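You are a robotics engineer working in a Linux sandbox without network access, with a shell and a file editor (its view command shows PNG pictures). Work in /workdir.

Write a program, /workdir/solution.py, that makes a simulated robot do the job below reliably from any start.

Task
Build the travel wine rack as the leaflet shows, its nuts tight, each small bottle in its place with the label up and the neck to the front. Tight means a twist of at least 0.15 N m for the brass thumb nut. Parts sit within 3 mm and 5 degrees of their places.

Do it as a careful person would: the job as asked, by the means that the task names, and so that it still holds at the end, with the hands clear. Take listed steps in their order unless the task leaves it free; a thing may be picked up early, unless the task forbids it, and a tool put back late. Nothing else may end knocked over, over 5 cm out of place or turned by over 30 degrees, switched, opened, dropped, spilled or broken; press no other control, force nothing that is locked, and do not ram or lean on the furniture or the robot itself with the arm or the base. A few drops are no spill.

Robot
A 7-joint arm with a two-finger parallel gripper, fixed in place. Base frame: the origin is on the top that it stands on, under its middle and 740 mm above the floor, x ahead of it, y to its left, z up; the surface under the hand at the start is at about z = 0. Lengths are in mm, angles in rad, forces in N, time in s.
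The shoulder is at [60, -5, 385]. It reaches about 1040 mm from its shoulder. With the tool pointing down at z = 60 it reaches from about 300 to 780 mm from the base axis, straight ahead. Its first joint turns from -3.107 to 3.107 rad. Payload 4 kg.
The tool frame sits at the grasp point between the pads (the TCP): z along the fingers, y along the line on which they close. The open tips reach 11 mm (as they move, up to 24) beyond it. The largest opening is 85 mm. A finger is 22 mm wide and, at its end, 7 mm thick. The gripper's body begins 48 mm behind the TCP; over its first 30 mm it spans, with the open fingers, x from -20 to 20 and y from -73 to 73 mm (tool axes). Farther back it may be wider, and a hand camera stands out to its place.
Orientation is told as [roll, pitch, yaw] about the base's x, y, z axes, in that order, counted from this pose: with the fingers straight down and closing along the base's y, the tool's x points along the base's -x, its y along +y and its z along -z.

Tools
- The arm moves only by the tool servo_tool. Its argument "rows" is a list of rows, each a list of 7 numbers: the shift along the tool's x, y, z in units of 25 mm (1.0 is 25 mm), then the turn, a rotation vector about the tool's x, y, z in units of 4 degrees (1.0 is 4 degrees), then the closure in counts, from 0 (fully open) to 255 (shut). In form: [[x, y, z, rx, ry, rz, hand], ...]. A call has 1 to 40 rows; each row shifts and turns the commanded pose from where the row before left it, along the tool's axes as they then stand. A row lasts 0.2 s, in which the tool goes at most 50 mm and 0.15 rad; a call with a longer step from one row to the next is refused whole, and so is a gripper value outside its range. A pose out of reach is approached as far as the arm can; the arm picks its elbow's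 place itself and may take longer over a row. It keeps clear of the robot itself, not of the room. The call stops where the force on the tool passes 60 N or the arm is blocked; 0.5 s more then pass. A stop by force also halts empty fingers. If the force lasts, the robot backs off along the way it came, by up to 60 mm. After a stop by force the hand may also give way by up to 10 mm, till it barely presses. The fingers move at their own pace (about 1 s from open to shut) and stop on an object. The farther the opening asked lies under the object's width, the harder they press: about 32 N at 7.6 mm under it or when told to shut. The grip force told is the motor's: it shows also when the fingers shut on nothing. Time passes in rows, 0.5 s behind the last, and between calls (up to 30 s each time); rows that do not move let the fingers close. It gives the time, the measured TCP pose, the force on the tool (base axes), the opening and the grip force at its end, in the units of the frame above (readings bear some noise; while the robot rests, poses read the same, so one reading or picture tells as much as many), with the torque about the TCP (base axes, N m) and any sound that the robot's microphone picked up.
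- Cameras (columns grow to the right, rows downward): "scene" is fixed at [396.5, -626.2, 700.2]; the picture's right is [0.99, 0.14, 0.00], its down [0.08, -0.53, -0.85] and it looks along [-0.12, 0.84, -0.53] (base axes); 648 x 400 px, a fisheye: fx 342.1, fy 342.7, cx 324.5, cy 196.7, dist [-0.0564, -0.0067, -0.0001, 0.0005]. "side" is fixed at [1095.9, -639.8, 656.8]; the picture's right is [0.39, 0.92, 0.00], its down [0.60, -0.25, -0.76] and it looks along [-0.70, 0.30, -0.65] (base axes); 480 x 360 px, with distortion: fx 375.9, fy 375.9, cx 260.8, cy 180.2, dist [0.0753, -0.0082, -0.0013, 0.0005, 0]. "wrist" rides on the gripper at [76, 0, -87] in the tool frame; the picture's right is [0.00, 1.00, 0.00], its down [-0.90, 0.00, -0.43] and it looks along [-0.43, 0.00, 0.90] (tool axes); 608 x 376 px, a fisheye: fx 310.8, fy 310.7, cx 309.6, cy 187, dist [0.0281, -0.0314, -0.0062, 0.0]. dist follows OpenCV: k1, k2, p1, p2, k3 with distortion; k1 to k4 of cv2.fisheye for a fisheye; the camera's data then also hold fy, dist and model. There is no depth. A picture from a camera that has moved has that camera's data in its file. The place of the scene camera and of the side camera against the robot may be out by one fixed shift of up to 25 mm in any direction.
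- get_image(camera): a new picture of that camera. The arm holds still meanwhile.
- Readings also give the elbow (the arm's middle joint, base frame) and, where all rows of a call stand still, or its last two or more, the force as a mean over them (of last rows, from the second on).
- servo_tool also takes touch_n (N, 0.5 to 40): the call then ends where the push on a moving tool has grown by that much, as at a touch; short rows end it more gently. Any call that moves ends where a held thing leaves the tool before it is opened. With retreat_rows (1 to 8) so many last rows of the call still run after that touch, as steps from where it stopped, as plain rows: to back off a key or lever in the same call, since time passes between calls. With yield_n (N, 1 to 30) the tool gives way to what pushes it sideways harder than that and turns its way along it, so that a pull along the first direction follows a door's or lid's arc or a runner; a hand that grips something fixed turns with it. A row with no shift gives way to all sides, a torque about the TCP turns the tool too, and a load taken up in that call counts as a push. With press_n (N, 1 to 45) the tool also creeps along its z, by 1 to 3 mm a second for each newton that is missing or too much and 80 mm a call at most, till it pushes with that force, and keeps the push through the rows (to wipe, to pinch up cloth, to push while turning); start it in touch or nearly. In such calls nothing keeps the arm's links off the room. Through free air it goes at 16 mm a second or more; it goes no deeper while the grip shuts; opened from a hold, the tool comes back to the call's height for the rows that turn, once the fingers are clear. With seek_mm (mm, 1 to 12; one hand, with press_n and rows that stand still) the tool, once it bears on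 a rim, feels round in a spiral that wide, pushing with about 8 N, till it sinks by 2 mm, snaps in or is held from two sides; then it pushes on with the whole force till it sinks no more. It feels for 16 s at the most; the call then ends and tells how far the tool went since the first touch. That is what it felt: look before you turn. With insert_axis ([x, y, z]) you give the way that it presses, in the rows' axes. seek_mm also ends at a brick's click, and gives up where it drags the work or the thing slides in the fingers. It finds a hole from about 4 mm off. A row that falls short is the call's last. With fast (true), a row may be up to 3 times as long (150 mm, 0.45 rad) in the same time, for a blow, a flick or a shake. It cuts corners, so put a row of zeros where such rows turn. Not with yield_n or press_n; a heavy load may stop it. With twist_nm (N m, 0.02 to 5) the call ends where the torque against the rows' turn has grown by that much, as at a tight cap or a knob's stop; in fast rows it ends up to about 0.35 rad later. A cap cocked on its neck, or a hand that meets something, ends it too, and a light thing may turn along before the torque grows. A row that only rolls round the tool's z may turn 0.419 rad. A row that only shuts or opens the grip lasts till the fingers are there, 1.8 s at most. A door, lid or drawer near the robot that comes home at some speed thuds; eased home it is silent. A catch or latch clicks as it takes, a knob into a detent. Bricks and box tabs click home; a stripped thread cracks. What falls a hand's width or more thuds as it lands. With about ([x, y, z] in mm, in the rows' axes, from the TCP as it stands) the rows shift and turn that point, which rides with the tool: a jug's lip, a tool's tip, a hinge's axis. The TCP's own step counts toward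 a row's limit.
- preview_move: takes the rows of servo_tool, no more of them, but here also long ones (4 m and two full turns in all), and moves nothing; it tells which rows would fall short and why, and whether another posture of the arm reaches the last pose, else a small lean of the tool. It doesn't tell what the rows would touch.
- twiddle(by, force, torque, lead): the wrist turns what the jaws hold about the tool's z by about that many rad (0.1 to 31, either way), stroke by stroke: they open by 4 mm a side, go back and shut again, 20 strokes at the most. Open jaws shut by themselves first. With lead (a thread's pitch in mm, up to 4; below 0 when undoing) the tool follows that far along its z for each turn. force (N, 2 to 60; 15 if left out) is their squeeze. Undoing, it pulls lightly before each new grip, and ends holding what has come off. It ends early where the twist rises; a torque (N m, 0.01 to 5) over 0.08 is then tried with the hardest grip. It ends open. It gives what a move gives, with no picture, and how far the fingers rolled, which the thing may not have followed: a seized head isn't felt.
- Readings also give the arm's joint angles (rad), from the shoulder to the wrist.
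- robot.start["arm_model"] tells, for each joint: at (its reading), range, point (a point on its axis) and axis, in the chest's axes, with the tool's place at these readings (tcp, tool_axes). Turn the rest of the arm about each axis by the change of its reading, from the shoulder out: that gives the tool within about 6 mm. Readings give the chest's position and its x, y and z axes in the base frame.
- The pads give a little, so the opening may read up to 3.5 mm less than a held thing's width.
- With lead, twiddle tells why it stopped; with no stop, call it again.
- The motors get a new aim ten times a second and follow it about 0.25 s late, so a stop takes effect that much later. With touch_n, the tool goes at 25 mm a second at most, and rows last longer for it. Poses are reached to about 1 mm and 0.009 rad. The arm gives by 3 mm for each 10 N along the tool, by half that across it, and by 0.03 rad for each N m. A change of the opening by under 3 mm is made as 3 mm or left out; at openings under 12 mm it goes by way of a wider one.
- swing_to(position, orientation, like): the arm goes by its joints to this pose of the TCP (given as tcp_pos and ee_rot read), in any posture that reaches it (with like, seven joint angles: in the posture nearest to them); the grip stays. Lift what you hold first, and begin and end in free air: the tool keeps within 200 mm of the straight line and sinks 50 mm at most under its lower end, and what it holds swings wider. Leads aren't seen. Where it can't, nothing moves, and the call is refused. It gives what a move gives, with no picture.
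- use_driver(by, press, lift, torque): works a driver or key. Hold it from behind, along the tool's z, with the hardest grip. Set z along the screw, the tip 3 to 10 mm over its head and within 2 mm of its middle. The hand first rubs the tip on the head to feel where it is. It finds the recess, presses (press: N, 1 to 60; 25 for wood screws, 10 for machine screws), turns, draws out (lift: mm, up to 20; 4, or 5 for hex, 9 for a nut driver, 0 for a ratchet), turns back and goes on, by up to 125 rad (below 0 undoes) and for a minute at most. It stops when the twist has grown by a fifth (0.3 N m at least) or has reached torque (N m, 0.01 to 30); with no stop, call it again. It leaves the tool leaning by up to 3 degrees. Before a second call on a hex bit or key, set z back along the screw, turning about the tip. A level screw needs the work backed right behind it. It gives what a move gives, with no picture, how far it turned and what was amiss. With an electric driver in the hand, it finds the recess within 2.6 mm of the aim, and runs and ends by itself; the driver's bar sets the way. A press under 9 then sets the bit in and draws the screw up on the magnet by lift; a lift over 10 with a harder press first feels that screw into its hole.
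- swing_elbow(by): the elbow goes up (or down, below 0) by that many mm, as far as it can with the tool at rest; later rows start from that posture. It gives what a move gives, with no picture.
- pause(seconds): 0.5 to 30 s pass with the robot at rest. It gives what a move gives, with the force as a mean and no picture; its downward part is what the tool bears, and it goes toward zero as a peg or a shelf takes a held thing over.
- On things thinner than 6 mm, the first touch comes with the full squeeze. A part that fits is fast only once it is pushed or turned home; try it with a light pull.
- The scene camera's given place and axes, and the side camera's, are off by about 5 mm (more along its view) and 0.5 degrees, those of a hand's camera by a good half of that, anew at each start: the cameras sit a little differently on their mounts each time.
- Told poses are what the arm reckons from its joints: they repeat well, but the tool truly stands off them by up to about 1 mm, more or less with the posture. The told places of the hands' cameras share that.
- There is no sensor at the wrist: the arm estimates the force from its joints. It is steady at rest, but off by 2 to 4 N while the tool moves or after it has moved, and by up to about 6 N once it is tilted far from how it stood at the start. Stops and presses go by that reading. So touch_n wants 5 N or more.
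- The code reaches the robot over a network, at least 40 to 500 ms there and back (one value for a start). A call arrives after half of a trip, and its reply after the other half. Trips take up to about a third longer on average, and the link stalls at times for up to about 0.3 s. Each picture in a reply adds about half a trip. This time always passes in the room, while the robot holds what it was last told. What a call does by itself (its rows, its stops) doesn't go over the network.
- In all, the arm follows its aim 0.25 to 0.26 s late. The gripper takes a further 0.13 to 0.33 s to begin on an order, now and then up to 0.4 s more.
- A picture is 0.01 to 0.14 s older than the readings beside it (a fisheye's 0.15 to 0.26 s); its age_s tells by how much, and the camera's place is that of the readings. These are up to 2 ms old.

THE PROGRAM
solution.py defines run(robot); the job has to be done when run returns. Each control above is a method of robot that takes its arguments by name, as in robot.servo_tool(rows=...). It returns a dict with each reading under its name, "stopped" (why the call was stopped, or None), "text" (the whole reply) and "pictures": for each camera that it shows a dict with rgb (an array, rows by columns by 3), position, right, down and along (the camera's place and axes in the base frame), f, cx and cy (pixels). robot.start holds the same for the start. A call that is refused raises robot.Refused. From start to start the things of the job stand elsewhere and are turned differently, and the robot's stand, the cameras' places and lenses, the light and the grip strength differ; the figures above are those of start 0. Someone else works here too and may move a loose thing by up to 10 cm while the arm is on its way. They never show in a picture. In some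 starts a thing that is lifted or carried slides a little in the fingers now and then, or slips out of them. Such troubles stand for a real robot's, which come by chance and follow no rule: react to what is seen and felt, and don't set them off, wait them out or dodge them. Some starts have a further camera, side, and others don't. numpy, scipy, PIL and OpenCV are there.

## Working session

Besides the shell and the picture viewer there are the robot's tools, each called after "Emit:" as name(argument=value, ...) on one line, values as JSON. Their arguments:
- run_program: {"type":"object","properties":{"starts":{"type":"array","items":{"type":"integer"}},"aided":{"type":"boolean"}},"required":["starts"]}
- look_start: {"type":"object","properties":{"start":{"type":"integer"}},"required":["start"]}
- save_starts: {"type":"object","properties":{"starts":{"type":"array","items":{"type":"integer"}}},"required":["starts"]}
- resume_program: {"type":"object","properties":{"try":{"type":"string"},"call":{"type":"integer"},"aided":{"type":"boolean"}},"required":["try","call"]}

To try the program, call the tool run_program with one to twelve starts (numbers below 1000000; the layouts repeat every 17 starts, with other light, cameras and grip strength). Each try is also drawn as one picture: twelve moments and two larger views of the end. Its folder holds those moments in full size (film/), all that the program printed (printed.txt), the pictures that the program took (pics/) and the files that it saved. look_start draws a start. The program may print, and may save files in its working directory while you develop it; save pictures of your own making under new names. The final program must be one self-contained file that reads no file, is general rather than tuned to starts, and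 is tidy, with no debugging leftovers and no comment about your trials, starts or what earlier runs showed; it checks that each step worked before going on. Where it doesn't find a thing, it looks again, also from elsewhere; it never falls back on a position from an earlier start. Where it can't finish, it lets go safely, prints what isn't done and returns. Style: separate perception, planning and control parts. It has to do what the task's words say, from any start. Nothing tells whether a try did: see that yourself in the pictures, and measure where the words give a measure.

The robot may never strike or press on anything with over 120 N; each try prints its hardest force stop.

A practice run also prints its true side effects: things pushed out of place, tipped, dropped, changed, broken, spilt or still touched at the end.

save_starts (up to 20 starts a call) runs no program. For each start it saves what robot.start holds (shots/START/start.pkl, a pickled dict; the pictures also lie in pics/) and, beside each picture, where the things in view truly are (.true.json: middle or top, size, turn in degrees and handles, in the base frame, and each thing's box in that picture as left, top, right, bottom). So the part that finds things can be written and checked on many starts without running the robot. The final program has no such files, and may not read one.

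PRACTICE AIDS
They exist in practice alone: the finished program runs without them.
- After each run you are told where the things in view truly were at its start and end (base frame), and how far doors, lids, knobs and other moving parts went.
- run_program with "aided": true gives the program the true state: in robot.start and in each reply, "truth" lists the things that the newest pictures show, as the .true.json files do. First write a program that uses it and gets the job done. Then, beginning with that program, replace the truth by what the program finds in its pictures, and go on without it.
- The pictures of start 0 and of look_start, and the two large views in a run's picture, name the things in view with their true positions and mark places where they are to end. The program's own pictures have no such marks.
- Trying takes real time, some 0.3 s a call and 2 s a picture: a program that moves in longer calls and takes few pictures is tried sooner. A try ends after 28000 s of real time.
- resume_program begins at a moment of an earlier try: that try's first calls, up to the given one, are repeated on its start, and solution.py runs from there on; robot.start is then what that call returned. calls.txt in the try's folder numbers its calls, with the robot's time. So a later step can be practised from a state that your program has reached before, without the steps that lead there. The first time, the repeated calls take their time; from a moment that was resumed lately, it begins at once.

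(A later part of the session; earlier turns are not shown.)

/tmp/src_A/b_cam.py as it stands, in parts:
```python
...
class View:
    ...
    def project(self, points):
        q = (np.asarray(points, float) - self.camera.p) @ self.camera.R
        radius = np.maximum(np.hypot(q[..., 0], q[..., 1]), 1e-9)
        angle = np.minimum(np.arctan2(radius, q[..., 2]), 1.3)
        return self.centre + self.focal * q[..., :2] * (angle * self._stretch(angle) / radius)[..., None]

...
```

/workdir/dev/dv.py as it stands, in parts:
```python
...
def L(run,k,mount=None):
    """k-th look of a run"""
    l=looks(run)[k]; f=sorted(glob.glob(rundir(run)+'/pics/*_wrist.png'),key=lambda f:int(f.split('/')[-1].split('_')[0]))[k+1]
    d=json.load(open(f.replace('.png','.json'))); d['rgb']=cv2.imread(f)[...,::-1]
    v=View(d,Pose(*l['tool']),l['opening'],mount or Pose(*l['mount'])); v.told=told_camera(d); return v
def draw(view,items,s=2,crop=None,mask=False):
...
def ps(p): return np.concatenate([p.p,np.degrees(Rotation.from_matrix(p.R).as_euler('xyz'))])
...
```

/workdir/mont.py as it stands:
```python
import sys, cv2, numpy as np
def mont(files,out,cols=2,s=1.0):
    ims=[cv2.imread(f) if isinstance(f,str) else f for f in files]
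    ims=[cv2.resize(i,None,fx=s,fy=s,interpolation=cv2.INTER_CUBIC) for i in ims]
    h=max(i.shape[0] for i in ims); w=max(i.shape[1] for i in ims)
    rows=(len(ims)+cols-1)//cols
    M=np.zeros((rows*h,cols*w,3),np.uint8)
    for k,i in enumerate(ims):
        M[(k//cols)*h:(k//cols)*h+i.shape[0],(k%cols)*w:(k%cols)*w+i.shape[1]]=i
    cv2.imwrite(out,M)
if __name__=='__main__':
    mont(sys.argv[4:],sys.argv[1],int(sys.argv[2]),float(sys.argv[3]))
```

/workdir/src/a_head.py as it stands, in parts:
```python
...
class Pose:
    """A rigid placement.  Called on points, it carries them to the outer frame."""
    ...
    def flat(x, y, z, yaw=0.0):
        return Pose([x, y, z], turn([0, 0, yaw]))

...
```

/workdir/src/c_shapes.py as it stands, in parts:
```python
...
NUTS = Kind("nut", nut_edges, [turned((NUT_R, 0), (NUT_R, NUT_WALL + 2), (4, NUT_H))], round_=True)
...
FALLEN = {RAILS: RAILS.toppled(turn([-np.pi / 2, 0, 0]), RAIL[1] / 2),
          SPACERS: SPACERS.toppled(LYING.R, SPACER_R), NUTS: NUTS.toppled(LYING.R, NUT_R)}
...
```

```bash
cd /workdir; cat src/r_handle.py; cat dev/dbg.py
```

```text
# =============================================================================
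# Control: taking, threading, laying down and screwing
# =============================================================================
TWIST, RIDE = 0.15, 0.7
RAIL_TRIES = [(0, 0, 0), (0, 0, 0), (0, 0.7, 0), (0, -0.7, 0), (0, 0, 0.006), (0, 0, -0.006), (1.5, 0, 0), (-1.5, 0, 0),
              (0, 1.4, 0), (0, -1.4, 0)]
ROUND_TRIES = [(0, 0, 0), (2, 0, 0), (-2, 0, 0), (0, 0, 0), (0, 2, 0), (0, -2, 0)]


class Handler(Surveyor):
    """Moves one part at a time, watching and feeling how it goes."""

    def __init__(self, arm, scene):
        super().__init__(arm, scene)
        self.move = self.seen_hold = None

    def holding(self):
        return self.scene.held is not None and abs(self.arm.opening - self.move.grasp.width) < 3.6

    def feel(self, goal, step, touch_n):
        """Moves gently; tells whether something was touched."""
        stopped = self.arm.move(goal, step=step, touch_n=touch_n)
        if stopped and "force" not in stopped:
            raise Mishap(stopped)
        return bool(stopped)

    def sight(self, part, view, within):
        """Refits a part to a view; a loose one that is not there is forgotten."""
        swing = part.kind.swing
        fit = self.scene.fit(part, [view], [4, 4, 0.7, 1e-4, 1e-4, 4 * swing], [within, within, 0, 0, 0, within * swing / 2])
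        if fit.quality < IN_SIGHT:
            if not part.fitted:
                self.scene.parts.remove(part)
            raise Mishap(f"the {part} is not where it was")
        part.pose = fit.pose

    def reach(self, part, grasp):
        """Brings the open fingers down on either side of a part; they may stop a little short."""
        arm, short = self.arm, 0.0

        def tool():
            return (part.pose @ grasp.tool).shifted(short * UP)
        self.sight(part, arm.look(), 7)
        self.sight(part, self.look_from(backed(tool(), 45)), 3)
        if self.feel(tool(), 5, 7):
            short = max(arm.tool.p[2] - tool().p[2], 0) + 1
            if short > 7 or part.kind is BOTTLES:
                self.scene.snags.extend(grasp.tips(tool().shifted(-short * UP)))
                raise Mishap(f"the fingers met something beside the {part}")
        for _ in range(3):
            arm.land(tool(), 0.3, 0.003, 5)
            self.sight(part, arm.look(), 2)
            if np.abs(arm.tool.step_to(tool())[:2]).max() < 1.3:
                break

    def approach(self, move):
        self.move, move.part.pose = move, move.start
        self.arm.set_opening(move.grasp.opening)
        self.cruise(within_reach(backed(move.start @ move.grasp.tool, 130)))
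        self.reach(move.part, move.grasp)
        move.start = move.part.pose

    def clasp(self, part):
        arm, scene = self.arm, self.scene
        scene.held, scene.hold, self.seen_hold = part, arm.tool.inverse @ part.pose, None
        arm.grip(SHUT)
        if not self.holding():
            scene.snags.extend(self.move.grasp.tips(arm.tool))
            raise Mishap(f"the fingers did not close on the {part}")

    def take(self, move):
        self.approach(move)
        self.clasp(move.part)
        self.sight_hold(self.look_from(self.arm.aim.shifted(40 * UP)))

    def sight_hold(self, view):
        """Refits the held part in the hand."""
        scene, part = self.scene, self.scene.held
        long = part.kind not in ROUND
        for search in ([3 * long, 1, 6, 0, 0.05 * long, 0], [12 * long, 1, 10, 0, 0.15 * long, 0]):
            fit = scene.fit(part, [view], HOLD_SLACK[part.kind], search)
            if fit.quality > IN_SIGHT:
                break
        if not self.holding() or fit.quality < IN_SIGHT:
            raise Mishap(f"the {part} has slipped")
        seen = view.tool.inverse @ fit.pose
        if part.kind not in ROUND:
            scene.hold = seen
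        elif self.seen_hold is None:
            self.seen_hold = seen
        elif np.linalg.norm(seen.p - self.seen_hold.p) > 1.5:
            scene.hold, self.seen_hold = seen @ self.seen_hold.inverse @ scene.hold, seen

    def carrying(self, place, z):
        """The tool pose that has the held part at this height over a place on the rack."""
        return self.scene.base.pose @ Pose([place.p[0], place.p[1], z], place.R) @ self.scene.hold.inverse

    def held_z(self):
        return self.arm.tool(self.scene.hold.p)[2]

    def rail_depth(self):
        """How far both of the held rail's holes are seen to be down their rods."""
        self.sight_hold(self.look_from(self.arm.aim))
        return ROD_TOP - (self.arm.tool @ self.scene.hold)(box((-ROD_X, ROD_X), (0,), (0,)))[:, 2].max()

    def hover(self, place, z):
        """Brings the held part over a place on the rack, and looks at both."""
        for _ in range(3):
            if np.linalg.norm((self.carrying(place, z).p - self.arm.aim.p)[:2]) > 10:
                self.cruise(self.carrying(place, z))
            else:
                self.go(self.carrying(place, z), step=12, rest=6)
            view = self.arm.look()
            self.sight_hold(view)
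            if self.sight_base(view):
                return view
        raise Mishap("the base is not seen clearly from over it")

    def find_rods(self, place):
        """Gets the held part's holes over the rods' tips; gives the place where it did."""
        arm, scene, kind = self.arm, self.scene, self.scene.held.kind
        enough = 1.1 if kind is NUTS else 4.5
        for attempt, (x, y, yaw) in enumerate(RAIL_TRIES if kind is RAILS else ROUND_TRIES):
            view = self.hover(place, ROD_TOP + 28)
            aim = place.shifted(0.7 * scene.rod_offset(view, place)) if kind is NUTS else place
            aim = aim @ Pose.flat(x, y, 0, yaw)
            self.go(self.carrying(aim, ROD_TOP + 12))
            if not self.feel(self.carrying(aim, ROD_TOP + 4), 4, 7):
                arm.land(self.carrying(aim, ROD_TOP + 4), tries=6)
                self.feel(self.carrying(aim, ROD_TOP - 8), 3, 6)
            depth = ROD_TOP - self.held_z()
            if kind is RAILS and depth > 4:
                depth = self.rail_depth()
            if -4 < depth < enough and (kind is SPACERS or kind is NUTS and attempt >= 3):
                arm.seek()
                aim = Pose(scene.base.pose.inverse(arm.tool(scene.hold.p)), place.R)
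                depth = ROD_TOP - self.held_z()
            if enough < depth < (4.5 if kind is NUTS else 20) and np.linalg.norm((aim.p - place.p)[:2]) < 5:
                return aim
        raise Mishap(f"the {kind.name} does not go onto the rods")

    def thread(self, place):
        """Slides the held rail or spacer down the rods to its place."""
        for _ in range(3):
            aim = self.find_rods(place)
            for push in (14, 18, 22):
                if not self.feel(self.carrying(aim, place.p[2] + 5), 5, push):
                    self.feel(self.carrying(aim, place.p[2] - 4), 2, 6)
                if self.held_z() < place.p[2] + 12:
                    return self.let_go(self.scene.base.pose @ place, True)
                if self.scene.held.kind is RAILS and ROD_TOP - self.held_z() - self.rail_depth() > 3.5:
                    break
                self.arm.land(self.carrying(aim, self.held_z() + 2), tries=6)
            self.go(self.carrying(aim, ROD_TOP + 28), step=8)
        raise Mishap(f"the {self.scene.held} sticks on the rods")

    def lay_down(self, goal, fitted):
        """Sets the held part down from just above its goal."""
        def tool(over):
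            return goal.shifted(over * UP) @ self.scene.hold.inverse
        if self.feel(tool(9), 5, 9):
            raise Mishap(f"the {self.scene.held} met something on its way down")
        self.sight_hold(self.look_from(tool(9)))
        self.arm.land(tool(4), 0.3, 0.003, 5)
        self.feel(tool(-4), 1, 5)
        self.let_go(goal, fitted)

    def cradle(self, place):
        self.hover(place, max(place.p[2] + 60, ROD_TOP + BOTTLE_R + 10))
        self.lay_down(self.scene.base.pose @ place, True)

    def adjust(self, move):
        """Lifts a bottle that lies a little off its place, and shifts it by that much."""
        correction = move.goal @ move.start.inverse
        self.take(move)
        self.lay_down(correction @ move.start, True)
        move.part.pose = move.goal

    def park(self, goal):
        self.cruise(goal.shifted(60 * UP) @ self.scene.hold.inverse)
        self.sight_hold(self.arm.look())
        self.lay_down(goal, False)

    def shove(self, move):
        """Slides the fingers onto a rail's end, past that of its neighbour, and draws it aside."""
        arm, aside = self.arm, move.goal.p - move.start.p
        self.approach(move)
        self.feel(arm.aim.shifted(-np.sign(move.grasp.tool.p[0]) * (END_GAP + END_HOLD) * move.start.R[:, 0]), 3, 7)
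        self.clasp(move.part)
        self.feel(arm.aim.shifted(aside), 4, 9)
        self.let_go(arm.tool @ self.scene.hold, False)
        arm.set_opening(OPEN)
        self.review([move.start.p])

    def rescue(self, moves):
        """Stands a fallen part up again."""
        part = moves[0].part
        for move in moves:
            self.take(move)
            self.park(move.goal)
        part.kind, part.pose, part.views = part.kind.upright, part.pose @ part.kind.inside, ()
        part.slack = part.kind is NUTS

    def let_go(self, pose, fitted):
        part = self.scene.held
        self.arm.grip(self.move.grasp.opening)
        part.pose, part.fitted, self.scene.held = pose, fitted, None
        self.go(backed(self.arm.aim, 30), step=10)

    def perch(self, place):
        """Leaves the held nut on the tip of its rod."""
        self.find_rods(place)
        self.let_go(self.scene.base.pose @ Pose([*place.p[:2], self.held_z()], place.R), True)

    def sight_nut(self, nut, views, slack):
        fit = self.scene.fit(nut, views, [*slack, 0, 0, 0], [*(1.5 * np.array(slack)), 0, 0, 0])
        if fit.quality < IN_SIGHT:
            raise Mishap("a nut is not seen on its rod")
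        nut.pose = fit.pose

    def twiddle_down(self, nut, grasp):
        """Lets the wrist run a nut down till its twist rises, or it has had its turns."""
        arm, left = self.arm, turning_left(nut, 1.5)
        while left > 0.5:
            reply = arm.call("twiddle", by=min(31, left), force=15, torque=TWIST, lead=THREAD_PITCH)
            if reply["stopped"] and "rose" not in reply["stopped"]:
                raise Mishap(reply["stopped"])
            left = 0 if reply["stopped"] else left - max(reply["fingers rolled"], 0.5)
            nut.pose.p[2] = max(NUT_Z, nut.pose.p[2] - THREAD_PITCH * reply["fingers rolled"] / (2 * np.pi))
            arm.land(hand(nut.pose(grasp.tool.p), lean_and_yaw(arm.tool)[1]), 0.5, 0.02, 4)

    def stroke(self, nut, grasp, yaws):
        """Turns a nut on with the hardest grip, and goes back open.  Tells whether
        it stood fast, which shows in that its corners force the jaws apart."""
        arm = self.arm
        heights = np.maximum(nut.pose.p[2] - THREAD_PITCH * (yaws[0] - np.array(yaws)) / (2 * np.pi), NUT_Z)
        arm.land(Pose.flat(*nut.pose.p, yaws[0]) @ grasp.tool, 0.5, 0.02, 4)
        arm.grip(SHUT)
        if abs(arm.opening - grasp.width) > 3.6:
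            raise Mishap("the fingers did not close on the nut")
        narrowest = arm.opening
        for end in range(2, len(yaws), 2):
            unhindered(arm.follow([Pose.flat(*nut.pose.p[:2], heights[i], yaws[i]) @ grasp.tool for i in (end - 1, end)]))
            narrowest = min(narrowest, arm.opening)
            fast = arm.opening > narrowest + RIDE
            if fast:
                break
        arm.grip(grasp.opening)
        nut.pose.p[2] = heights[end]
        views = [self.look_from(arm.aim)]
        unhindered(arm.follow([Pose.flat(*nut.pose.p, yaw) @ grasp.tool for yaw in yaws[end::-1] + 4 * yaws[:1]]))
        self.sight_nut(nut, views + [arm.look()], (0.7, 0.7, 0.2))
        return fast

    def stroke_down(self, nut, grasp, yaws):
        """Turns a nut on, stroke by stroke; tells whether it stood fast twice running."""
        fast = 0
        for _ in range(int(turning_left(nut, 3) / (yaws[0] - yaws[-2])) + 2):
            fast = fast + 1 if self.stroke(nut, grasp, yaws) else 0
            if fast == 2:
                return True
        return False

    def tighten(self, nut):
        """Runs a perched nut down its rod till it is tight."""
        arm, scene = self.arm, self.scene
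        grasp, yaws = plan_stroke(nut.pose.p)
        upright = grasp.cost == 0
        nut.pose = Pose.flat(*nut.pose.p, yaws[-1] if upright else yaws[0])
        self.move = Move(nut, nut.pose, grasp, nut.pose, 0)
        arm.set_opening(grasp.opening)
        self.cruise(within_reach(backed(Pose.flat(*nut.pose.p, yaws[-1] if upright else np.mean(yaws)) @ grasp.tool, 85)))
        self.reach(nut, grasp)
        if upright:
            self.twiddle_down(nut, grasp)
        tight = self.stroke_down(nut, grasp, yaws[len(yaws) // 2:] if upright else yaws)
        nut.pose.p[2] = max(nut.pose.p[2], NUT_Z)
        self.sight_nut(nut, [self.look_from(arm.aim)], (0.3, 0.3, 3))
        if not tight or nut.pose.p[2] > NUT_Z + 3:
            raise Mishap("a nut does not get tight")
        nut.pose = min((scene.base.pose @ place for place in rod_places(NUT_Z).values()),
                       key=lambda pose: np.linalg.norm(pose.p - nut.pose.p))
        nut.slack = False
        self.go(backed(arm.aim, 30), step=10)

    def put_back(self):
        """Sets the held part down by touch where it was taken."""
        arm, scene, start = self.arm, self.scene, self.move.start
        self.cruise(start.shifted(60 * UP) @ scene.hold.inverse)
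        with suppress(Mishap):
            self.sight_hold(arm.look())
        self.feel(start.shifted(-4 * UP) @ scene.hold.inverse, 2, 6)
        self.let_go(start, False)

    def free(self):
        """Empties the hand and backs it off, whatever it was doing."""
        arm, scene = self.arm, self.scene
        if self.holding():
            return self.put_back()
        if scene.held:
            scene.parts.remove(scene.held)
            scene.held = None
        if self.move and arm.aim.p[2] < CRUISE_Z - 30:
            arm.grip(self.move.grasp.opening)
            self.go(within_reach(backed(arm.aim, 40)), step=10)

    def retire(self):
        """Leaves the hand open, empty and clear of everything."""
        with suppress(Trouble):
            self.free()
        if self.holding():
            with suppress(Trouble):
                self.feel(Pose([*self.arm.aim.p[:2], 20], self.arm.aim.R), 3, 6)
            self.arm.grip(self.move.grasp.opening)
        self.arm.move(aloft(self.arm.aim, max(HIGH_Z - 30, self.arm.aim.p[2])), step=20)


import json, pickle, os, sys, copy, glob
np.set_printoptions(precision=2,suppress=True,linewidth=200)
def ps(p): return np.concatenate([p.p,np.degrees(Rotation.from_matrix(p.R).as_euler('xyz'))])
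def fm(a,n=1): return '['+' '.join('%.*f'%(n,x) for x in a)+']'
NL=[0]; NC=[0]; LOG=open('log.txt','w',buffering=1)
def log(*a): print(*a,file=LOG)
_look=Arm.look
def _dlook(a):
    v=_look(a); NL[0]+=1; NC[0]+=1
    with open('looks.txt','a') as f: f.write(json.dumps(dict(tool=[v.tool.p.tolist(),v.tool.R.tolist()],opening=v.opening,mount=[v.mount.p.tolist(),v.mount.R.tolist()],t=a.reply['t']))+'\n')
    return v
Arm.look=_dlook
def show(a,tag=''):
    l=a.reply; log('   ',tag,'c%d t%.0f'%(NC[0],l['t']),fm(l['tcp_pos']),'e',fm(a.error()*[1,1,1,57.3,57.3,57.3]),'F',fm(l['contact_force']),'T',fm(l['wrist_torque'],2),'w',l['gripper_width'],'g%.0f'%l['grip_force'],'el%.0f'%elbow_swerve(l['elbow'],a.tool),'J',fm(np.array(a.joints)[[2,6]],2),'%.2f'%wrist_roll(a.tool),(l.get('stopped') or '').replace('stopped in row','r').replace('the force on the tool changed by as much as was asked','touch').split('; the commanded')[0][:160])
_note=Arm._note
def _dnote(a,r):
    NC[0]+=1; x=_note(a,r); t=r.get('text','')
    for w in ('thud','click','crack','heard','sound'):
        if w in t: log('    SOUND c%d'%NC[0],t[max(0,t.index(w)-60):t.index(w)+80].replace('\n',' ')); break
    return x
Arm._note=_dnote; NC[0]=-1
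_follow=Arm.follow
def _dfollow(a,poses,**how):
    r=_follow(a,poses,**how); OP.append((a.opening,a.torque[2]))
    if r or how or np.abs(a.error()[:3]).max()>25: show(a,'>'+','.join('%s'%k[:2] for k in how))
    return r
Arm.follow=_dfollow
def wrapm(cls,name,before=None,after=None):
    f=getattr(cls,name)
    def g(s,*a,**k):
        if before: before(s,*a,**k)
        r=f(s,*a,**k)
        if after: after(s,r,*a,**k)
        return r
    setattr(cls,name,g)
QUIET=[0]; ALL=[0]; OP=[]
wrapm(Arm,'grip',after=lambda a,r,w:QUIET[0] or show(a,'grip%d'%w))
wrapm(Arm,'land',after=lambda a,r,*x,**k:show(a,'land%d'%r))
wrapm(Arm,'call',after=lambda a,r,t,**k:show(a,t+' %s'%r.get('fingers rolled','')))
_fit=Scene.fit
def _dfit(s,part,views,slack,search=None):
    f=_fit(s,part,views,slack,search)
    if len(views)<=2 or f.quality>.66 and not part.fallen or ALL[0]: log('  L%d'%(NL[0]-1),'HELD' if part is s.held else '',part,fm(ps(part.pose.inverse@f.pose)),'q%.2f'%f.quality,' '.join('%s%.1f'%(k,v) for k,v in sorted(f.shares.items())))
    return f
Scene.fit=_dfit
wrapm(Scene,'calibrate',after=lambda s,r,v,p:log('calib',r,fm(v[0].mount.p),fm(ps(s.base.pose)) if s.base else ''))
wrapm(Scene,'find_parts',after=lambda s,r,v,c,*x:log('find L%d'%(NL[0]-len(v)),fm(c,0),'missing',' '.join(c or k.name for k,c in s.missing()),'|',' '.join('%s %s q%.2f'%(p,fm(ps(p.pose),0),getattr(p,'q',0)) for p in s.parts if p.fallen)))
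wrapm(Scene,'_try_guess',after=lambda s,r,p:setattr(p,'q',r))
wrapm(Handler,'approach',before=lambda s,m:log('== TAKE',m.part,fm(ps(m.start)),'to',fm(ps(s.scene.base.pose.inverse@m.goal)),'pitch,roll',fm(np.degrees(np.arcsin(m.grasp.tool.R[2,:2]))),'c%d'%NC[0]))
wrapm(Handler,'feel',after=lambda s,r,*a:s.scene.held and log('      z %.1f'%s.held_z()))
wrapm(Handler,'stroke',before=lambda *a:(QUIET.__setitem__(0,1),OP.clear()),after=lambda s,r,n,g,y:(QUIET.__setitem__(0,0),log('   stroke c%d t%.0f z%.1f'%(NC[0],s.arm.reply['t'],n.pose.p[2]),r,' '.join('%.1f/%.2f'%o for o in OP if o[0]<25))))
wrapm(Handler,'tighten',before=lambda s,n:log('== TIGHTEN',fm(n.pose.p),'lean %.2f'%plan_stroke(n.pose.p)[0].cost,len(plan_stroke(n.pose.p)[1]),'c%d'%NC[0]))
wrapm(Surveyor,'inspect',before=lambda s,p:log('== INSPECT c%d'%NC[0]))
wrapm(Scene,'rod_offset',after=lambda s,r,v,p:log('  stub',fm(r@s.base.pose.R.T@v.tool.R)))
wrapm(Scene,'inspect',before=lambda *a:ALL.__setitem__(0,1),after=lambda *a:ALL.__setitem__(0,0))
_mi=Trouble.__init__
def _dmi(e,*a): log('!! MISHAP c%d'%NC[0],*a); _mi(e,*a)
Trouble.__init__=_dmi
KINDS={k.name:k for k in (BASE,*STANDING,*FALLEN.values())}
def _dump(b,*a):
    sc=b.scene; P=lambda p:(p.p,p.R); a=b.arm
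    pickle.dump(dict(base=P(sc.base.pose),parts=[(p.kind.name,P(p.pose),p.colour,(p.fitted,p.slack),[(v.rgb,P(v.tool),v.opening) for v in p.views] if p.kind is NUTS and not p.fitted else []) for p in sc.parts],beds=[P(p) for p in sc.beds],lanes=[P(p) for p in sc.lanes],bench=sc.bench,mount=P(a.mount),aim=P(a.aim),closure=a.closure,steps=len(b.steps),pic={k:v for k,v in PIC.items() if k!='rgb'}),open('ck%04d.pkl'%NC[0],'wb'))
wrapm(Builder,'advance',before=_dump)
PIC={}
_run=run
def run(robot):
    ck=open('/workdir/dev/resume').read().strip() if os.path.exists('/workdir/dev/resume') else ''
    if not ck: PIC.update(robot.start['pictures']['wrist']); return _run(robot)
    d=pickle.load(open('/workdir/runs/'+ck,'rb')); NC[0]=int(ck[-8:-4])-1; PIC.update(d['pic'])
    robot.start['pictures']={'wrist':d['pic']}
    def survey(b):
        sc,a=b.scene,b.arm; sc.base=Part(BASE,Pose(*d['base'])); sc.beds=[Pose(*p) for p in d['beds']]; sc.lanes=[Pose(*p) for p in d.get('lanes',[])]; sc.bench=d.get('bench'); a.mount=Pose(*d['mount']); a.aim=Pose(*d['aim']); a.closure=d['closure']
        for k,p,c,f,vs in d['parts']:
            sc.parts.append(Part(KINDS[k],Pose(*p),c,[View(dict(d['pic'],rgb=r),Pose(*t),o,a.mount) for r,t,o in vs])); sc.parts[-1].fitted,sc.parts[-1].slack=f if isinstance(f,tuple) else (f,k=='nut')
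        b.steps=b.steps[-d['steps']:]
        if sc.bench is None: sc.bench=bench_outline(sc.others()+[Part(BOTTLES,p) for p in sc.beds])
    Builder.survey=survey
    _run(robot)
```

```bash
cd /workdir; ls runs | tail -5; ls runs/025* | head; cat dev/ev.sh dev/ctx.sh dev/lg.sh; cat dev/dv.py; cat dev/e20.py
```

```text
022_start20
022_start44
023_start1
024_start0
025_start1
calls.txt
ck0400.pkl
ck0547.pkl
ck0681.pkl
ck0825.pkl
ck0958.pkl
ck1089.pkl
ck1222.pkl
ck1358.pkl
ck1490.pkl
#!/bin/bash
# ev.sh run [from-pattern]: the main events
grep -E '^(==|!!|find|    SOUND)' /workdir/runs/$1/log.txt | sed -e 's/-0\.0\b/0/g; s/\b0\.0\b/0/g; s/; the commanded.*//; s/pitch,roll //; s/\(SOUND c[0-9]*\).*heard:/\1/' | cut -c1-${W:-120} | awk '/^find/{n++; if(n>1){last=$0; next}} !/^find/{if(n>1)print last" (x"n")"; n=0} {print}' | sed -n "/${2:-==}/,\$p"
#!/bin/bash
# ctx.sh run before after [n-th]
f=/workdir/runs/$1/log.txt
n=$(grep -n '^!! ' $f | sed -n "${4:-1}p" | cut -d: -f1)
sed -n "$((n-$2)),$((n+$3))p" $f | sed -e 's/ T \[[^]]*\]//' -e 's/-0\.0\b/0/g; s/\b0\.0\b/0/g' | cut -c1-${W:-150}
#!/bin/bash
# lg.sh run from-call to-call
awk -v a=$2 -v b=$3 '{if(match($0,/ c[0-9]+/)){c=substr($0,RSTART+2,RLENGTH-2)+0} if(c>=a&&c<=b)print}' /workdir/runs/$1/log.txt | sed -e 's/ T \[[^]]*\]//' -e 's/ e \[[^]]*\]//' -e 's/ el[0-9]* J .*\] [-0-9.]*//' -e 's/-0\.0\b/0/g; s/\b0\.0\b/0/g; s/^ *//; s/\(SOUND c[0-9]*\).*heard:/\1/' | grep -v swing_elbow | cut -c1-${W:-130}
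import sys,glob,json,time; sys.path.insert(0,'/workdir'); sys.path.insert(0,'/workdir/dev')
from mont import mont
for f in sorted(glob.glob('/workdir/src/[a-z]_*.py')): exec(compile(open(f).read(),f,'exec'))
np.set_printoptions(precision=2,suppress=True,linewidth=170)
M0=np.array([-1.04,-2.27,-2.11,-5.19e-3,.73e-3,2.37e-3])
CAMT=Pose([76,0,-87.],np.array([[0,1,0],[-.9026,0,-.4305],[-.4305,0,.9026]]).T)
def LV(f,mount=M0,opening=85.3):
    d=json.load(open(f.replace('.png','.json'))); d['rgb']=cv2.imread(f)[...,::-1]
    return View(d,told_camera(d)@CAMT.inverse,opening,CAMT.nudged(mount))
def V(run,n,**k): return LV(glob.glob(f'/workdir/runs/{run:03d}_*/pics/{n:03d}_wrist.png')[0],**k)
def rundir(run): return glob.glob(f'/workdir/runs/{run[0]:03d}_start{run[1]}' if isinstance(run,tuple) else f'/workdir/runs/{run:03d}_*')[0]
def looks(run): return [json.loads(l) for l in open(rundir(run)+'/looks.txt')]
def L(run,k,mount=None):
    """k-th look of a run"""
    l=looks(run)[k]; f=sorted(glob.glob(rundir(run)+'/pics/*_wrist.png'),key=lambda f:int(f.split('/')[-1].split('_')[0]))[k+1]
    d=json.load(open(f.replace('.png','.json'))); d['rgb']=cv2.imread(f)[...,::-1]
    v=View(d,Pose(*l['tool']),l['opening'],mount or Pose(*l['mount'])); v.told=told_camera(d); return v
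def draw(view,items,s=2,crop=None,mask=False):
    im=cv2.resize(view.rgb[...,::-1],None,fx=s,fy=s,interpolation=cv2.INTER_CUBIC)
    if mask: im[cv2.resize((~view.free).astype(np.uint8),None,fx=s,fy=s,interpolation=0)>0,2]//=3
    allp=[]
    for shape,pose in items:
        for e in shape(pose.inverse(view.camera.p)):
            P=(view.project(pose(e.points))+.5)*s-.5; allp.append(P)
            for u in P: cv2.circle(im,(int(round(u[0])),int(round(u[1]))),1 if s>2.5 else 0,(255,0,255),-1)
    if crop:
        c=np.concatenate(allp).mean(0); im=cv2.getRectSubPix(im,(crop,crop),(float(c[0]),float(c[1])))
    return im
def ps(p): return np.concatenate([p.p,np.degrees(Rotation.from_matrix(p.R).as_euler('xyz'))])
def bytag(shape,views,pose):
    """median edge offset in mm-ish per tag, outward positive"""
    o={}
    for v in views:
        p=Probes(v,shape(pose.inverse(v.camera.p)),pose,5.)
        if not p.count: continue
        off,s=p.peaks(2.5); sc=np.linalg.norm(pose(p.points)-v.camera.p,axis=1)/310
        for t,a,b,c,d,j in zip(p.tags,off,s,p.outward,sc,p.slopes):
            if b>4: o.setdefault(str(t),[]).append(a*c*d if c else a/j[0] if abs(j[0])>.3 else np.nan)
    return {k:(round(float(np.nanmedian(v)),2),len(v)) for k,v in o.items()}

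def layout(s):
    th={}
    for f in glob.glob(f'/workdir/shots/{s%17}/pics/*.true.json'):
        for t in json.load(open(f))['things']: th[(t['name'],tuple(t['centre']))]=t
    P=[]
    for t in th.values():
        n=t['name']; x,y,z=t['centre']; w=np.radians(t['yaw'])
        if 'base' in n: rack=Part(BASE,Pose.flat(x,y,0,w))
        elif 'bottle' in n: P.append(Part(BOTTLES,Pose.flat(x,y,29.5,w+np.pi/2),n.split()[1].split('-')[0]))
        elif 'rail' in n: P.append(Part(RAILS,Pose.flat(x,y,5,w)))
        elif 'spacer' in n: P.append(Part(SPACERS,Pose.flat(x,y,5,w)))
    S=[p for p in P if p.kind is SPACERS]
    for a in S:
        for b in S:
            d=b.pose.p-a.pose.p
            if 40<np.linalg.norm(d)<60 and d@a.pose.R[:,1]<0: P+=[Part(NUTS,b.pose.shifted(-50*k*a.pose.R[:,1])) for k in (1,2)]
    return rack,P

import pickle,re
KINDS={k.name:k for k in (BASE,*STANDING,*FALLEN.values())}
def CK(run,c):
    d=pickle.load(open(rundir(run)+'/ck%04d.pkl'%c,'rb')); sc=Scene(); sc.base=Part(BASE,Pose(*d['base'])); sc.beds=[Pose(*p) for p in d['beds']]; sc.lanes=[Pose(*p) for p in d.get('lanes',[])]
    for k,p,col,f,vs in d['parts']:
        sc.parts.append(Part(KINDS[k],Pose(*p),col)); sc.parts[-1].fitted,sc.parts[-1].slack=f if isinstance(f,tuple) else (f,False)
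    sc.bench=d.get('bench')
    if sc.bench is None: sc.bench=bench_outline(sc.others()+[Part(BOTTLES,p) for p in sc.beds])
    return sc
def episodes(run):
    """(header, call, lines)"""
    out=[]
    for l in open(rundir(run)+'/log.txt'):
        if l.startswith('=='): out.append((l.strip(),int(re.search(r'c(\d+)$',l.strip()).group(1)),[]))
        elif out: out[-1][2].append(l.rstrip())
    return out


TRIES=20
LEFT={SPACERS:3,NUTS:3}; RNG=np.random.default_rng(5)
_take=Handler.take
def _dtake(h,m):
    _take(h,m); k=m.part.kind; a=h.arm
    if LEFT.get(k,0)>0:
        LEFT[k]-=1
        top=aloft(a.aim,RNG.uniform(110,200) if k is SPACERS else 175)
        a.move(top)
        if k is NUTS:
            top=min((top.nudged([0,0,0,0,s,0]) for s in (-.9,.9)),key=lambda t:-t.R[2,0])
            if not reachable(top): top=within_reach(top)
            a.move(top,rest=3)
        a.grip(45); a.grip(SHUT); log('== DROP',k.name,fm(a.tool.p),'c%d'%NC[0])
        raise Mishap('dropped')
Handler.take=_dtake
_survey=Builder.survey
def _dsurvey(b):
    _survey(b); sc=b.scene; R=sorted(sc.loose(RAILS),key=lambda r:np.linalg.norm(r.pose.p-sc.base.pose.p))
    spots=[]
    while R:
        r=R.pop(0); o=min(R,key=lambda q:np.linalg.norm(q.pose.p-r.pose.p)); R.remove(o)
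        d=r.pose.inverse(o.pose.p)[1]; m=plan_between(sc,r,[r.pose],[r.pose@Pose([0,d-np.sign(d)*22.5,0])],end_grasps())
        if m: b.hands.shove(m); spots.append(r.pose.p)
    b.arm.set_opening(OPEN); b.hands.review(spots)
Builder.survey=_dsurvey
```

```bash
cd /workdir; W=150 dev/lg.sh 025_start1 3490 3770 | grep -v '^L[0-9]* *fallen.*q0\.[0-4]' | head -120
```

```text
twiddle 14.661 c3490 t8018 [417.4 -350.7 158.5] F [2.5 1.4 0.5] w 32.8 g0 
land0 c3491 t8019 [417.8 -350.4 157.6] F [2.1 1.1 -1.0] w 32.8 g0 
twiddle 15.708 c3492 t8092 [417.5 -351.1 155.3] F [3.0 2.6 -0.2] w 32.8 g0 
land0 c3493 t8094 [418.1 -350.1 155.2] F [3.0 2.9 -0.3] w 32.8 g0 
twiddle 6.964 c3494 t8144 [417.8 -351.1 153.8] F [2.4 2.4 -0.4] w 32.3 g0 the twist at the wrist rose to the torque asked for
land3 c3498 t8152 [418.1 -350.3 154.6] F [2.1 2.4 -0.2] w 32.3 g0 
land0 c3499 t8154 [417.7 -350.3 154.5] F [2.2 2.3 -0.4] w 32.3 g0 
L1209  nut [-0.4 0.4 0 0 0 0] q0.83 dome0.8 flank0.8 foot1.0
stroke c3508 t8166 z128.0 True 21.6/-0.01 20.8/0.30 21.1/0.60 22.1/0.35
land1 c3510 t8171 [417.2 -350.6 154.5] F [1.8 2.5 1.0] w 30.7 g0 
L1211  nut [0 0 0.1 0 0 0] q0.76 dome0.6 flank0.7 foot1.0
stroke c3519 t8182 z128.1 True 22.1/-0.02 21.1/0.02 20.8/0.57 22.1/0.34
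L1212  nut [-0.5 -0.9 1.6 0 0 0] q0.71 dome0.6 flank0.6 foot1.0
== TAKE fallen nut [626.2 -286.5 16.7 0 -1.8 -129.1] to [-249.2 180.3 15.7 0 0 12.9] pitch,roll [-5.0 0] c3522
L1213  fallen nut [0 0.3 0 0 0 1.7] q0.91 bore0.3 dome0.9 flank1.0 top1.0
L1214  fallen nut [0.1 -0.3 -0.1 0 0 -2.1] q0.84 bore0.1 dome0.9 flank0.9 top1.0
>to c3528 t8223 [625.3 -285.5 32.8] F [3.0 2.3 -0.3] w 30.7 g0 
land1 c3530 t8227 [626.9 -285.5 32.6] F [2.8 2.3 0.1] w 30.7 g0 
L1215  fallen nut [0.4 0.2 -0.2 0 0 1.6] q0.71 bore0.1 dome0.8 flank0.6 top0.9
grip0 c3532 t8229 [627.0 -285.5 32.7] F [2.8 2.2 0.1] w 20.8 g43 
L1216 HELD fallen nut [1.0 -0.4 -1.1 -0.1 5.0 -1.5] q0.92 bore0.8 dome0.9 top1.0
L1217 HELD fallen nut [-0.8 0 0.8 0 -1.8 -0.2] q0.89 bore0.8 dome0.8 top1.0
>to c3538 t8243 [168.5 -419.2 40.3] F [1.4 2.7 0.2] w 20.8 g44 
z 24.0
L1218 HELD fallen nut [0.2 0 -0.3 0 1.7 0.2] q0.99 bore0.9 dome1.0 top1.0
land1 c3542 t8250 [168.6 -420.4 35.4] F [2.5 0.9 -1.5] w 20.8 g44 
>to c3543 t8252 [168.9 -420.7 33.1] F [1.8 1.3 1.1] w 20.8 g44 r 5: touch
z 16.6
grip29 c3544 t8253 [168.9 -420.7 33.1] F [1.8 1.1 0.7] w 29.6 g0 
== TAKE fallen nut [168.9 -417.5 15.5 0 0 86.5] to [-249.2 180.3 16.2 30.4 -90.0 57.4] pitch,roll [45.0 0] c3545
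!! MISHAP c3549 the fallen nut is not where it was
grip29 c3550 t8264 [211.7 -407.9 123.2] F [2.5 0.6 -0.2] w 29.6 g0 
find L1220 [169 -418 16] missing  | fallen nut [632 -375 17 0 -0 158] q0.92 fallen nut [169 -418 16 -0 -2 87] q0.93 fallen nut [217 -332 20 0 -37 -6] 
find L1224 [169 -418 16] missing  | fallen nut [632 -375 17 0 -0 158] q0.92 fallen nut [217 -332 20 0 -37 -6] q0.81 fallen nut [169 -418 17 0 0 86] q0
find L1228 [217 -332 20] missing  | fallen nut [632 -375 17 0 -0 158] q0.92 fallen nut [169 -418 17 0 0 86] q0.90 fallen nut [217 -331 20 0 -41 -4] q0
== TAKE fallen nut [632.1 -375.2 17.1 0 -0.4 157.8] to [-315.4 226.7 15.7 0 0 -2.1] pitch,roll [-5.0 0] c3585
L1232  fallen nut [-0.1 0.1 -0.1 0 0 1.6] q0.96 bore0.8 dome1.0 flank0.9 top1.0
L1233  fallen nut [0.5 0.3 -0.1 0 0 0.4] q0.91 bore0.4 dome1.0 flank0.9 top1.0
>to c3593 t8390 [632.5 -375.4 33.6] F [1.7 2.0 0.7] w 29.1 g0 
land2 c3596 t8396 [632.5 -375.6 32.9] F [1.3 1.7 -0.1] w 29.1 g0 
L1234  fallen nut [0.1 0.1 -0.2 0 0 1.0] q0.84 bore0.3 dome0.9 flank0.9 top0.9
grip0 c3598 t8398 [632.5 -375.5 32.7] F [1.3 2.0 -0.2] w 20.8 g44 
L1235 HELD fallen nut [1.1 -0.3 -1.2 -0.1 2.7 -1.5] q0.93 bore0.6 dome1.0 top1.0
L1236 HELD fallen nut [-0.8 0.1 1.0 0 -0.4 0.4] q0.93 bore0.6 dome1.0 top1.0
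>to c3604 t8412 [105.1 -469.2 39.5] F [1.8 3.3 -0.1] w 20.8 g44 
z 23.2
L1237 HELD fallen nut [1.0 0 -1.2 0.1 2.7 1.2] q0.93 bore0.6 dome1.0 top1.0
land4 c3611 t8425 [104.6 -471.7 36.2] F [1.8 2.2 -0.9] w 20.8 g44 
>to c3612 t8427 [104.6 -471.6 33.2] F [1.6 2.9 0.9] w 20.8 g44 r 7: touch
z 15.9
grip29 c3613 t8428 [104.6 -471.6 33.1] F [1.5 2.6 0.4] w 29.6 g0 
== TAKE fallen nut [105.8 -468.0 15.5 0 0 71.6] to [-262.6 238.8 16.2 30.4 -90.0 57.4] pitch,roll [45.0 0] c3614
L1238  fallen nut [-1.2 -0.3 0 0 0 0.2] q1.00 dome1.0 flank1.0 foot1.0
L1239  fallen nut [0.5 0 -0.2 0 0 0.1] q1.00 dome1.0 flank1.0 foot1.0
>to c3621 t8446 [109.2 -454.8 31.0] F [3.3 3.1 0.3] w 29.6 g0 
land3 c3625 t8454 [110.7 -454.0 30.8] F [2.6 2.0 -0.9] w 29.6 g0 
L1240  fallen nut [0.1 0.2 -0.1 0 0 -2.3] q0.91 dome0.9 flank0.9 foot1.0
grip0 c3627 t8456 [110.8 -454.1 30.9] F [2.8 1.9 -0.7] w 20.8 g43 
L1241 HELD fallen nut [-0.4 -0.2 -3.0 0 -2.6 -0.3] q1.00 dome1.0 foot1.0
L1242 HELD fallen nut [-0.4 -0.2 -1.4 0 0.1 -0.2] q1.00 dome1.0 foot1.0
>to c3634 t8473 [127.3 -419.4 42.4] F [3.2 1.1 0] w 20.8 g44 
z 25.3
L1243 HELD fallen nut [0.1 0.1 0.4 0 0 0.8] q1.00 dome1.0 foot1.0
land4 c3642 t8488 [127.0 -420.3 37.1] F [4.0 1.6 -2.2] w 20.8 g44 
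>to c3643 t8490 [127.0 -420.2 33.0] F [2.6 2.5 -0.6] w 20.8 g43 r 8: touch
z 16.0
grip29 c3644 t8492 [126.9 -420.2 32.9] F [2.6 2.4 -1.0] w 28.8 g0 
== TAKE nut [109.0 -413.9 5.0 0 0 101.5] to [-118.0 40.0 128.0 0 0 0] pitch,roll [0 0] c3645
L1244  nut [-2.0 -3.8 0 0 0 0] q0.98 dome1.0 flank1.0 foot1.0
L1245  nut [0.3 0.2 0 0 0 0] q1.00 dome1.0 flank1.0 foot1.0
>to c3651 t8505 [112.9 -415.4 30.7] F [2.7 2.7 0.7] w 31.7 g0 
land1 c3653 t8509 [112.9 -414.9 30.9] F [2.7 2.0 -0.8] w 31.7 g0 
L1246  nut [0.4 -0.3 0 0 0 0] q0.95 dome1.0 flank0.8 foot1.0
grip0 c3655 t8511 [112.8 -415.0 30.7] F [2.8 2.0 -0.7] w 21.6 g44 
L1247 HELD nut [0 0.2 0.2 0 0 0] q1.00 dome1.0 foot1.0
L1248 HELD nut [0 0.4 0.4 0 0 0] q0.96 dome0.9 foot1.0
L1248  base [-0.2 -0.4 -0.1 0 0 -0.1] q0.96 rod1.0 slab1.0 tip0.4
stub [-3.5 0.1 0]
>to c3663 t8523 [340.8 -329.8 165.5] F [2.1 2.5 0.4] w 21.6 g44 
z 139.6
land2 c3666 t8530 [341.2 -329.5 165.2] F [2.8 2.7 -1.2] w 21.6 g44 
>to c3667 t8531 [340.9 -328.8 159.7] F [2.9 2.2 0.4] w 21.1 g44 r 4: touch
z 133.8
grip31 c3668 t8533 [340.8 -328.8 159.7] F [2.7 2.1 0.3] w 31.2 g0 
== TIGHTEN [340.7 -331.3 133.4] lean 0.00 20 c3669
L1249  nut [2.5 1.3 0 0 0 0] q0.78 dome0.7 flank0.5 foot1.0
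L1250  nut [0.4 -0.2 0 0 0 0] q0.77 dome0.8 flank0.8 foot0.8
>to c3675 t8544 [341.2 -329.3 160.1] F [1.7 2.1 0.8] w 31.2 g0 
land2 c3678 t8550 [341.4 -328.5 160.2] F [1.8 1.9 -0.3] w 31.2 g0 
L1251  nut [-0.1 0.3 0 0 0 0] q0.62 dome0.7 flank0.1 foot0.9
twiddle 15.01 c3680 t8613 [340.6 -328.3 158.1] F [1.4 2.1 -0.8] w 32.8 g0 
land0 c3681 t8614 [340.8 -328.1 158.2] F [2.9 0.8 -0.2] w 32.8 g0 
twiddle 15.708 c3682 t8687 [340.7 -329.0 155.6] F [2.1 2.8 -1.7] w 32.8 g0 
land0 c3683 t8688 [341.5 -328.2 155.8] F [2.5 2.8 -0.8] w 32.8 g0 
twiddle 7.208 c3684 t8741 [340.8 -329.0 155.2] F [1.8 3.0 0.4] w 32.8 g0 the twist at the wrist rose to the torque asked for
land0 c3685 t8742 [341.2 -328.4 155.2] F [2.0 3.1 0.5] w 32.8 g0 
land3 c3690 t8754 [341.0 -328.7 154.9] F [1.6 1.7 -0.8] w 32.8 g0 
L1253  nut [-0.2 0.5 0.1 0 0 0] q0.79 dome0.8 flank0.6 foot1.0
stroke c3698 t8764 z128.1 True 20.8/0.16 20.8/0.39 21.6/0.39
land0 c3699 t8766 [340.3 -328.3 154.8] F [2.3 2.3 0.5] w 31.7 g0 
L1255  nut [-0.2 -0.2 0 0 0 0] q0.85 dome0.9 flank0.7 foot1.0
stroke c3707 t8777 z128.0 True 22.1/0.01 20.8/0.11 21.6/0.56
L1256  nut [-0.1 0 -0.2 0 0 0] q0.80 dome0.9 flank0.5 foot1.0
== TAKE fallen nut [168.8 -417.9 16.7 0 0.3 86.3] to [-249.3 180.3 15.8 0 0 13.0] pitch,roll [-10.0 0] c3710
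L1257  fallen nut [-0.3 0.1 0 0 0 3.1] q0.94 bore0.6 dome0.9 flank1.0 top1.0
L1258  fallen nut [0.5 0.1 -0.1 0 0 -1.4] q0.93 bore0.5 dome0.9 flank1.0 top1.0
>to c3717 t8820 [167.4 -420.1 33.0] F [1.4 2.5 1.3] w 28.5 g0 
land3 c3721 t8829 [168.7 -420.7 32.9] F [1.9 3.5 -0.3] w 28.5 g0 
L1259  fallen nut [0.1 0.3 0 0 0 3.3] q0.80 bore0.4 dome0.8 flank0.6 top1.0
grip0 c3723 t8831 [168.7 -420.8 33.0] F [1.7 3.4 -0.2] w 20.8 g44 
L1260 HELD fallen nut [0.6 -0.4 -0.6 -0.1 2.4 -2.5] q1.00 bore1.0 dome1.0 top1.0
L1261 HELD fallen nut [-0.9 -0.1 0.8 0 -0.3 -1.5] q0.95 bore0.8 dome1.0 top1.0
>to c3729 t8841 [168.8 -421.8 40.0] F [1.3 4.0 0.2] w 20.8 g44 
z 24.0
L1262 HELD fallen nut [1.1 -0.1 -1.0 0 -0.2 0.2] q0.96 bore0.8 dome1.0 top1.0
land1 c3733 t8848 [168.7 -422.0 36.4] F [2.8 3.5 -0.3] w 20.8 g44 
>to c3734 t8850 [168.8 -422.4 33.6] F [1.8 3.2 1.1] w 20.8 g44 r 7: touch
z 16.6
grip29 c3735 t8851 [168.8 -422.5 33.6] F [1.8 3.0 0.7] w 28.8 g0 
== TAKE fallen nut [168.9 -417.5 15.5 0 0 86.5] to [-249.3 180.3 16.3 27.7 -90.0 60.3] pitch,roll [45.0 0] c3736
```

```bash
cd /workdir; W=220 dev/lg.sh 025_start1 3736 3762 | head -40; grep -n "c3549\|c3740" runs/025_start1/log.txt; grep -n -B3 "MISHAP c3549" runs/025_start1/log.txt | cut -c1-200; sed -n '3545,3552p;3750,3760p' runs/025_start1/calls.txt | cut -c1-250
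```

```text
== TAKE fallen nut [168.9 -417.5 15.5 0 0 86.5] to [-249.3 180.3 16.3 27.7 -90.0 60.3] pitch,roll [45.0 0] c3736
L1263  fallen nut [0 0 0 0 0 0] q0.00 
!! MISHAP c3740 the fallen nut is not where it was
grip29 c3741 t8863 [211.4 -407.4 122.5] F [2.9 2.3 0.4] w 28.8 g0 
find L1264 [169 -418 16] missing  | fallen nut [169 -418 15 0 -3 88] q0.90 fallen nut [213 -332 20 0 -1 -161] q0.81
!! MISHAP c3756 a call was refused: row 1 steps farther than a row can; nothing moved
!! MISHAP c3759 a call was refused: row 1 steps farther than a row can; nothing moved
!! MISHAP c3762 a call was refused: row 1 steps farther than a row can; nothing moved
1320:!! MISHAP c3549 the fallen nut is not where it was
1424:!! MISHAP c3740 the fallen nut is not where it was
1317-== TAKE fallen nut [168.9 -417.5 15.5 -0.0 0.0 86.5] to [-249.2 180.3 16.2 30.4 -90.0 57.4] pitch,roll [45.0 0.0] c3545
1318-    swing_elbow  c3547 t8260 [210.5 -407.4 245.1] e [0.0 0.0 0.0 0.0 0.0 0.0] F [2.7 1.5 -0.3] T [-0.26 0.16 -0.20] w 29.6 g0 el61 J [0.49 0.03] -0.77 
1319-  L1219  fallen nut [0.0 0.0 0.0 0.0 0.0 0.0] q0.00 
1320:!! MISHAP c3549 the fallen nut is not where it was
3545 8254.8 s servo_tool
3546 8258.1 s servo_tool
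3547 8260.5 s swing_elbow
3548 8263.1 s servo_tool
3549 8263.4 s get_image
3550 8264.5 s servo_tool
3551 8266.1 s servo_tool
3552 8271.0 s servo_tool
3750 8882.1 s swing_elbow
3751 8886.5 s servo_tool
3752 8886.7 s get_image
3753 8888.0 s swing_elbow
3754 8889.8 s servo_tool
3755 8890.0 s get_image
3756 8898.7 s swing_elbow
3757 8900.0 s swing_elbow
3758 8901.2 s servo_tool
3759 8902.3 s swing_elbow
3760 8903.7 s swing_elbow
```

```bash
cd /workdir; sed -n '1424,1445p' runs/025_start1/log.txt | cut -c1-220; cat > /tmp/a.py <<'E'
exec(open('/workdir/dev/dv.py').read())
v=L(25,1219); p=Pose.flat(168.9,-417.5,15.5,np.radians(86.5))
print(v.project(p.p[None]), ps(v.tool))
im=draw(v,[(FALLEN[NUTS].outline,p)],2,mask=True)
cv2.imwrite('/workdir/v/m.png',im)
E
OMP_NUM_THREADS=1 python3 /tmp/a.py
```

```text
!! MISHAP c3740 the fallen nut is not where it was
    grip29 c3741 t8863 [211.4 -407.4 122.5] e [-0.3 0.5 -0.8 0.0 -0.2 -0.1] F [2.9 2.3 0.4] T [-0.06 0.12 -0.01] w 28.8 g0 el59 J [0.26 -0.44] -0.78 
    swing_elbow  c3743 t8866 [222.5 -401.2 151.1] e [0.0 0.0 0.0 0.0 0.0 0.0] F [2.2 3.4 -0.4] T [-0.35 0.10 -0.13] w 28.8 g0 el11 J [0.08 -0.20] -0.83 
    swing_elbow  c3745 t8873 [169.0 -417.9 255.3] e [0.0 0.0 0.0 0.0 0.0 0.0] F [3.0 3.1 0.7] T [-0.20 0.38 0.09] w 85.1 g0 el32 J [-0.20 0.68] -2.35 
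    swing_elbow  c3750 t8882 [168.5 -418.0 254.9] e [0.0 0.0 0.0 0.0 0.0 0.0] F [2.6 2.2 -0.4] T [-0.18 0.31 0.02] w 85.1 g0 el58 J [-0.38 2.13] -0.80 
    swing_elbow  c3753 t8888 [169.7 -417.1 255.2] e [0.0 0.0 0.0 0.0 0.0 0.0] F [2.6 3.1 0.0] T [-0.32 0.19 0.11] w 85.1 g0 el240 J [-1.41 3.06] 0.81 
find L1264 [169 -418 16] missing  | fallen nut [169 -418 15 0 -3 88] q0.90 fallen nut [213 -332 20 0 -1 -161] q0.81
    swing_elbow  c3756 t8899 [168.7 -417.6 254.5] e [0.0 0.0 0.0 0.0 0.0 0.0] F [2.7 2.4 -0.3] T [-0.18 0.23 0.16] w 85.1 g0 el258 J [-2.07 3.06] 1.11 
!! MISHAP c3756 a call was refused: row 1 steps farther than a row can; nothing moved
    swing_elbow  c3757 t8900 [168.7 -417.6 254.5] e [0.0 0.0 0.0 0.0 0.0 0.0] F [2.7 2.5 -0.3] T [-0.21 0.22 0.16] w 85.1 g0 el258 J [-2.07 3.06] 1.11 
    swing_elbow  c3759 t8902 [169.4 -416.6 255.7] e [0.0 0.0 0.0 0.0 0.0 0.0] F [3.4 2.6 -0.8] T [-0.27 0.46 0.01] w 85.1 g0 el258 J [-2.07 3.06] 1.12 
!! MISHAP c3759 a call was refused: row 1 steps farther than a row can; nothing moved
    swing_elbow  c3760 t8904 [169.4 -416.6 255.8] e [0.0 0.0 0.0 0.0 0.0 0.0] F [3.4 2.6 -0.7] T [-0.28 0.47 0.01] w 85.1 g0 el258 J [-2.07 3.06] 1.12 
    swing_elbow  c3762 t8906 [169.3 -415.8 255.5] e [0.0 0.0 0.0 0.0 0.0 0.0] F [1.9 2.9 0.0] T [-0.30 0.08 0.05] w 85.1 g0 el259 J [-2.07 3.06] 1.12 
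!! MISHAP c3762 a call was refused: row 1 steps farther than a row can; nothing moved
    swing_elbow  c3763 t8907 [169.3 -415.8 255.5] e [0.0 0.0 0.0 0.0 0.0 0.0] F [2.0 2.9 0.0] T [-0.30 0.10 0.06] w 85.1 g0 el259 J [-2.07 3.06] 1.12 
    swing_elbow  c3765 t8910 [169.8 -415.0 255.2] e [0.0 0.0 0.0 0.0 0.0 0.0] F [2.4 2.5 0.1] T [-0.23 0.29 0.01] w 85.1 g0 el260 J [-2.07 3.06] 1.12 
!! MISHAP c3765 a call was refused: row 1 steps farther than a row can; nothing moved
    swing_elbow  c3766 t8911 [169.8 -415.1 255.2] e [0.0 0.0 0.0 0.0 0.0 0.0] F [2.2 2.3 0.1] T [-0.21 0.27 0.03] w 85.1 g0 el260 J [-2.07 3.06] 1.12 
    swing_elbow  c3768 t8913 [169.4 -413.5 254.9] e [0.0 0.0 0.0 0.0 0.0 0.0] F [2.3 2.0 -0.8] T [-0.17 0.30 0.19] w 85.1 g0 el260 J [-2.07 3.06] 1.12 
!! MISHAP c3768 a call was refused: row 1 steps farther than a row can; nothing moved
    swing_elbow  c3769 t8914 [169.4 -413.6 254.9] e [0.0 0.0 0.0 0.0 0.0 0.0] F [2.4 2.1 -0.8] T [-0.19 0.31 0.20] w 85.1 g0 el260 J [-2.07 3.06] 1.12 
[[371.23 267.  ]] [ 211.7  -408.    123.3  -179.89  -44.92  -93.37]
```

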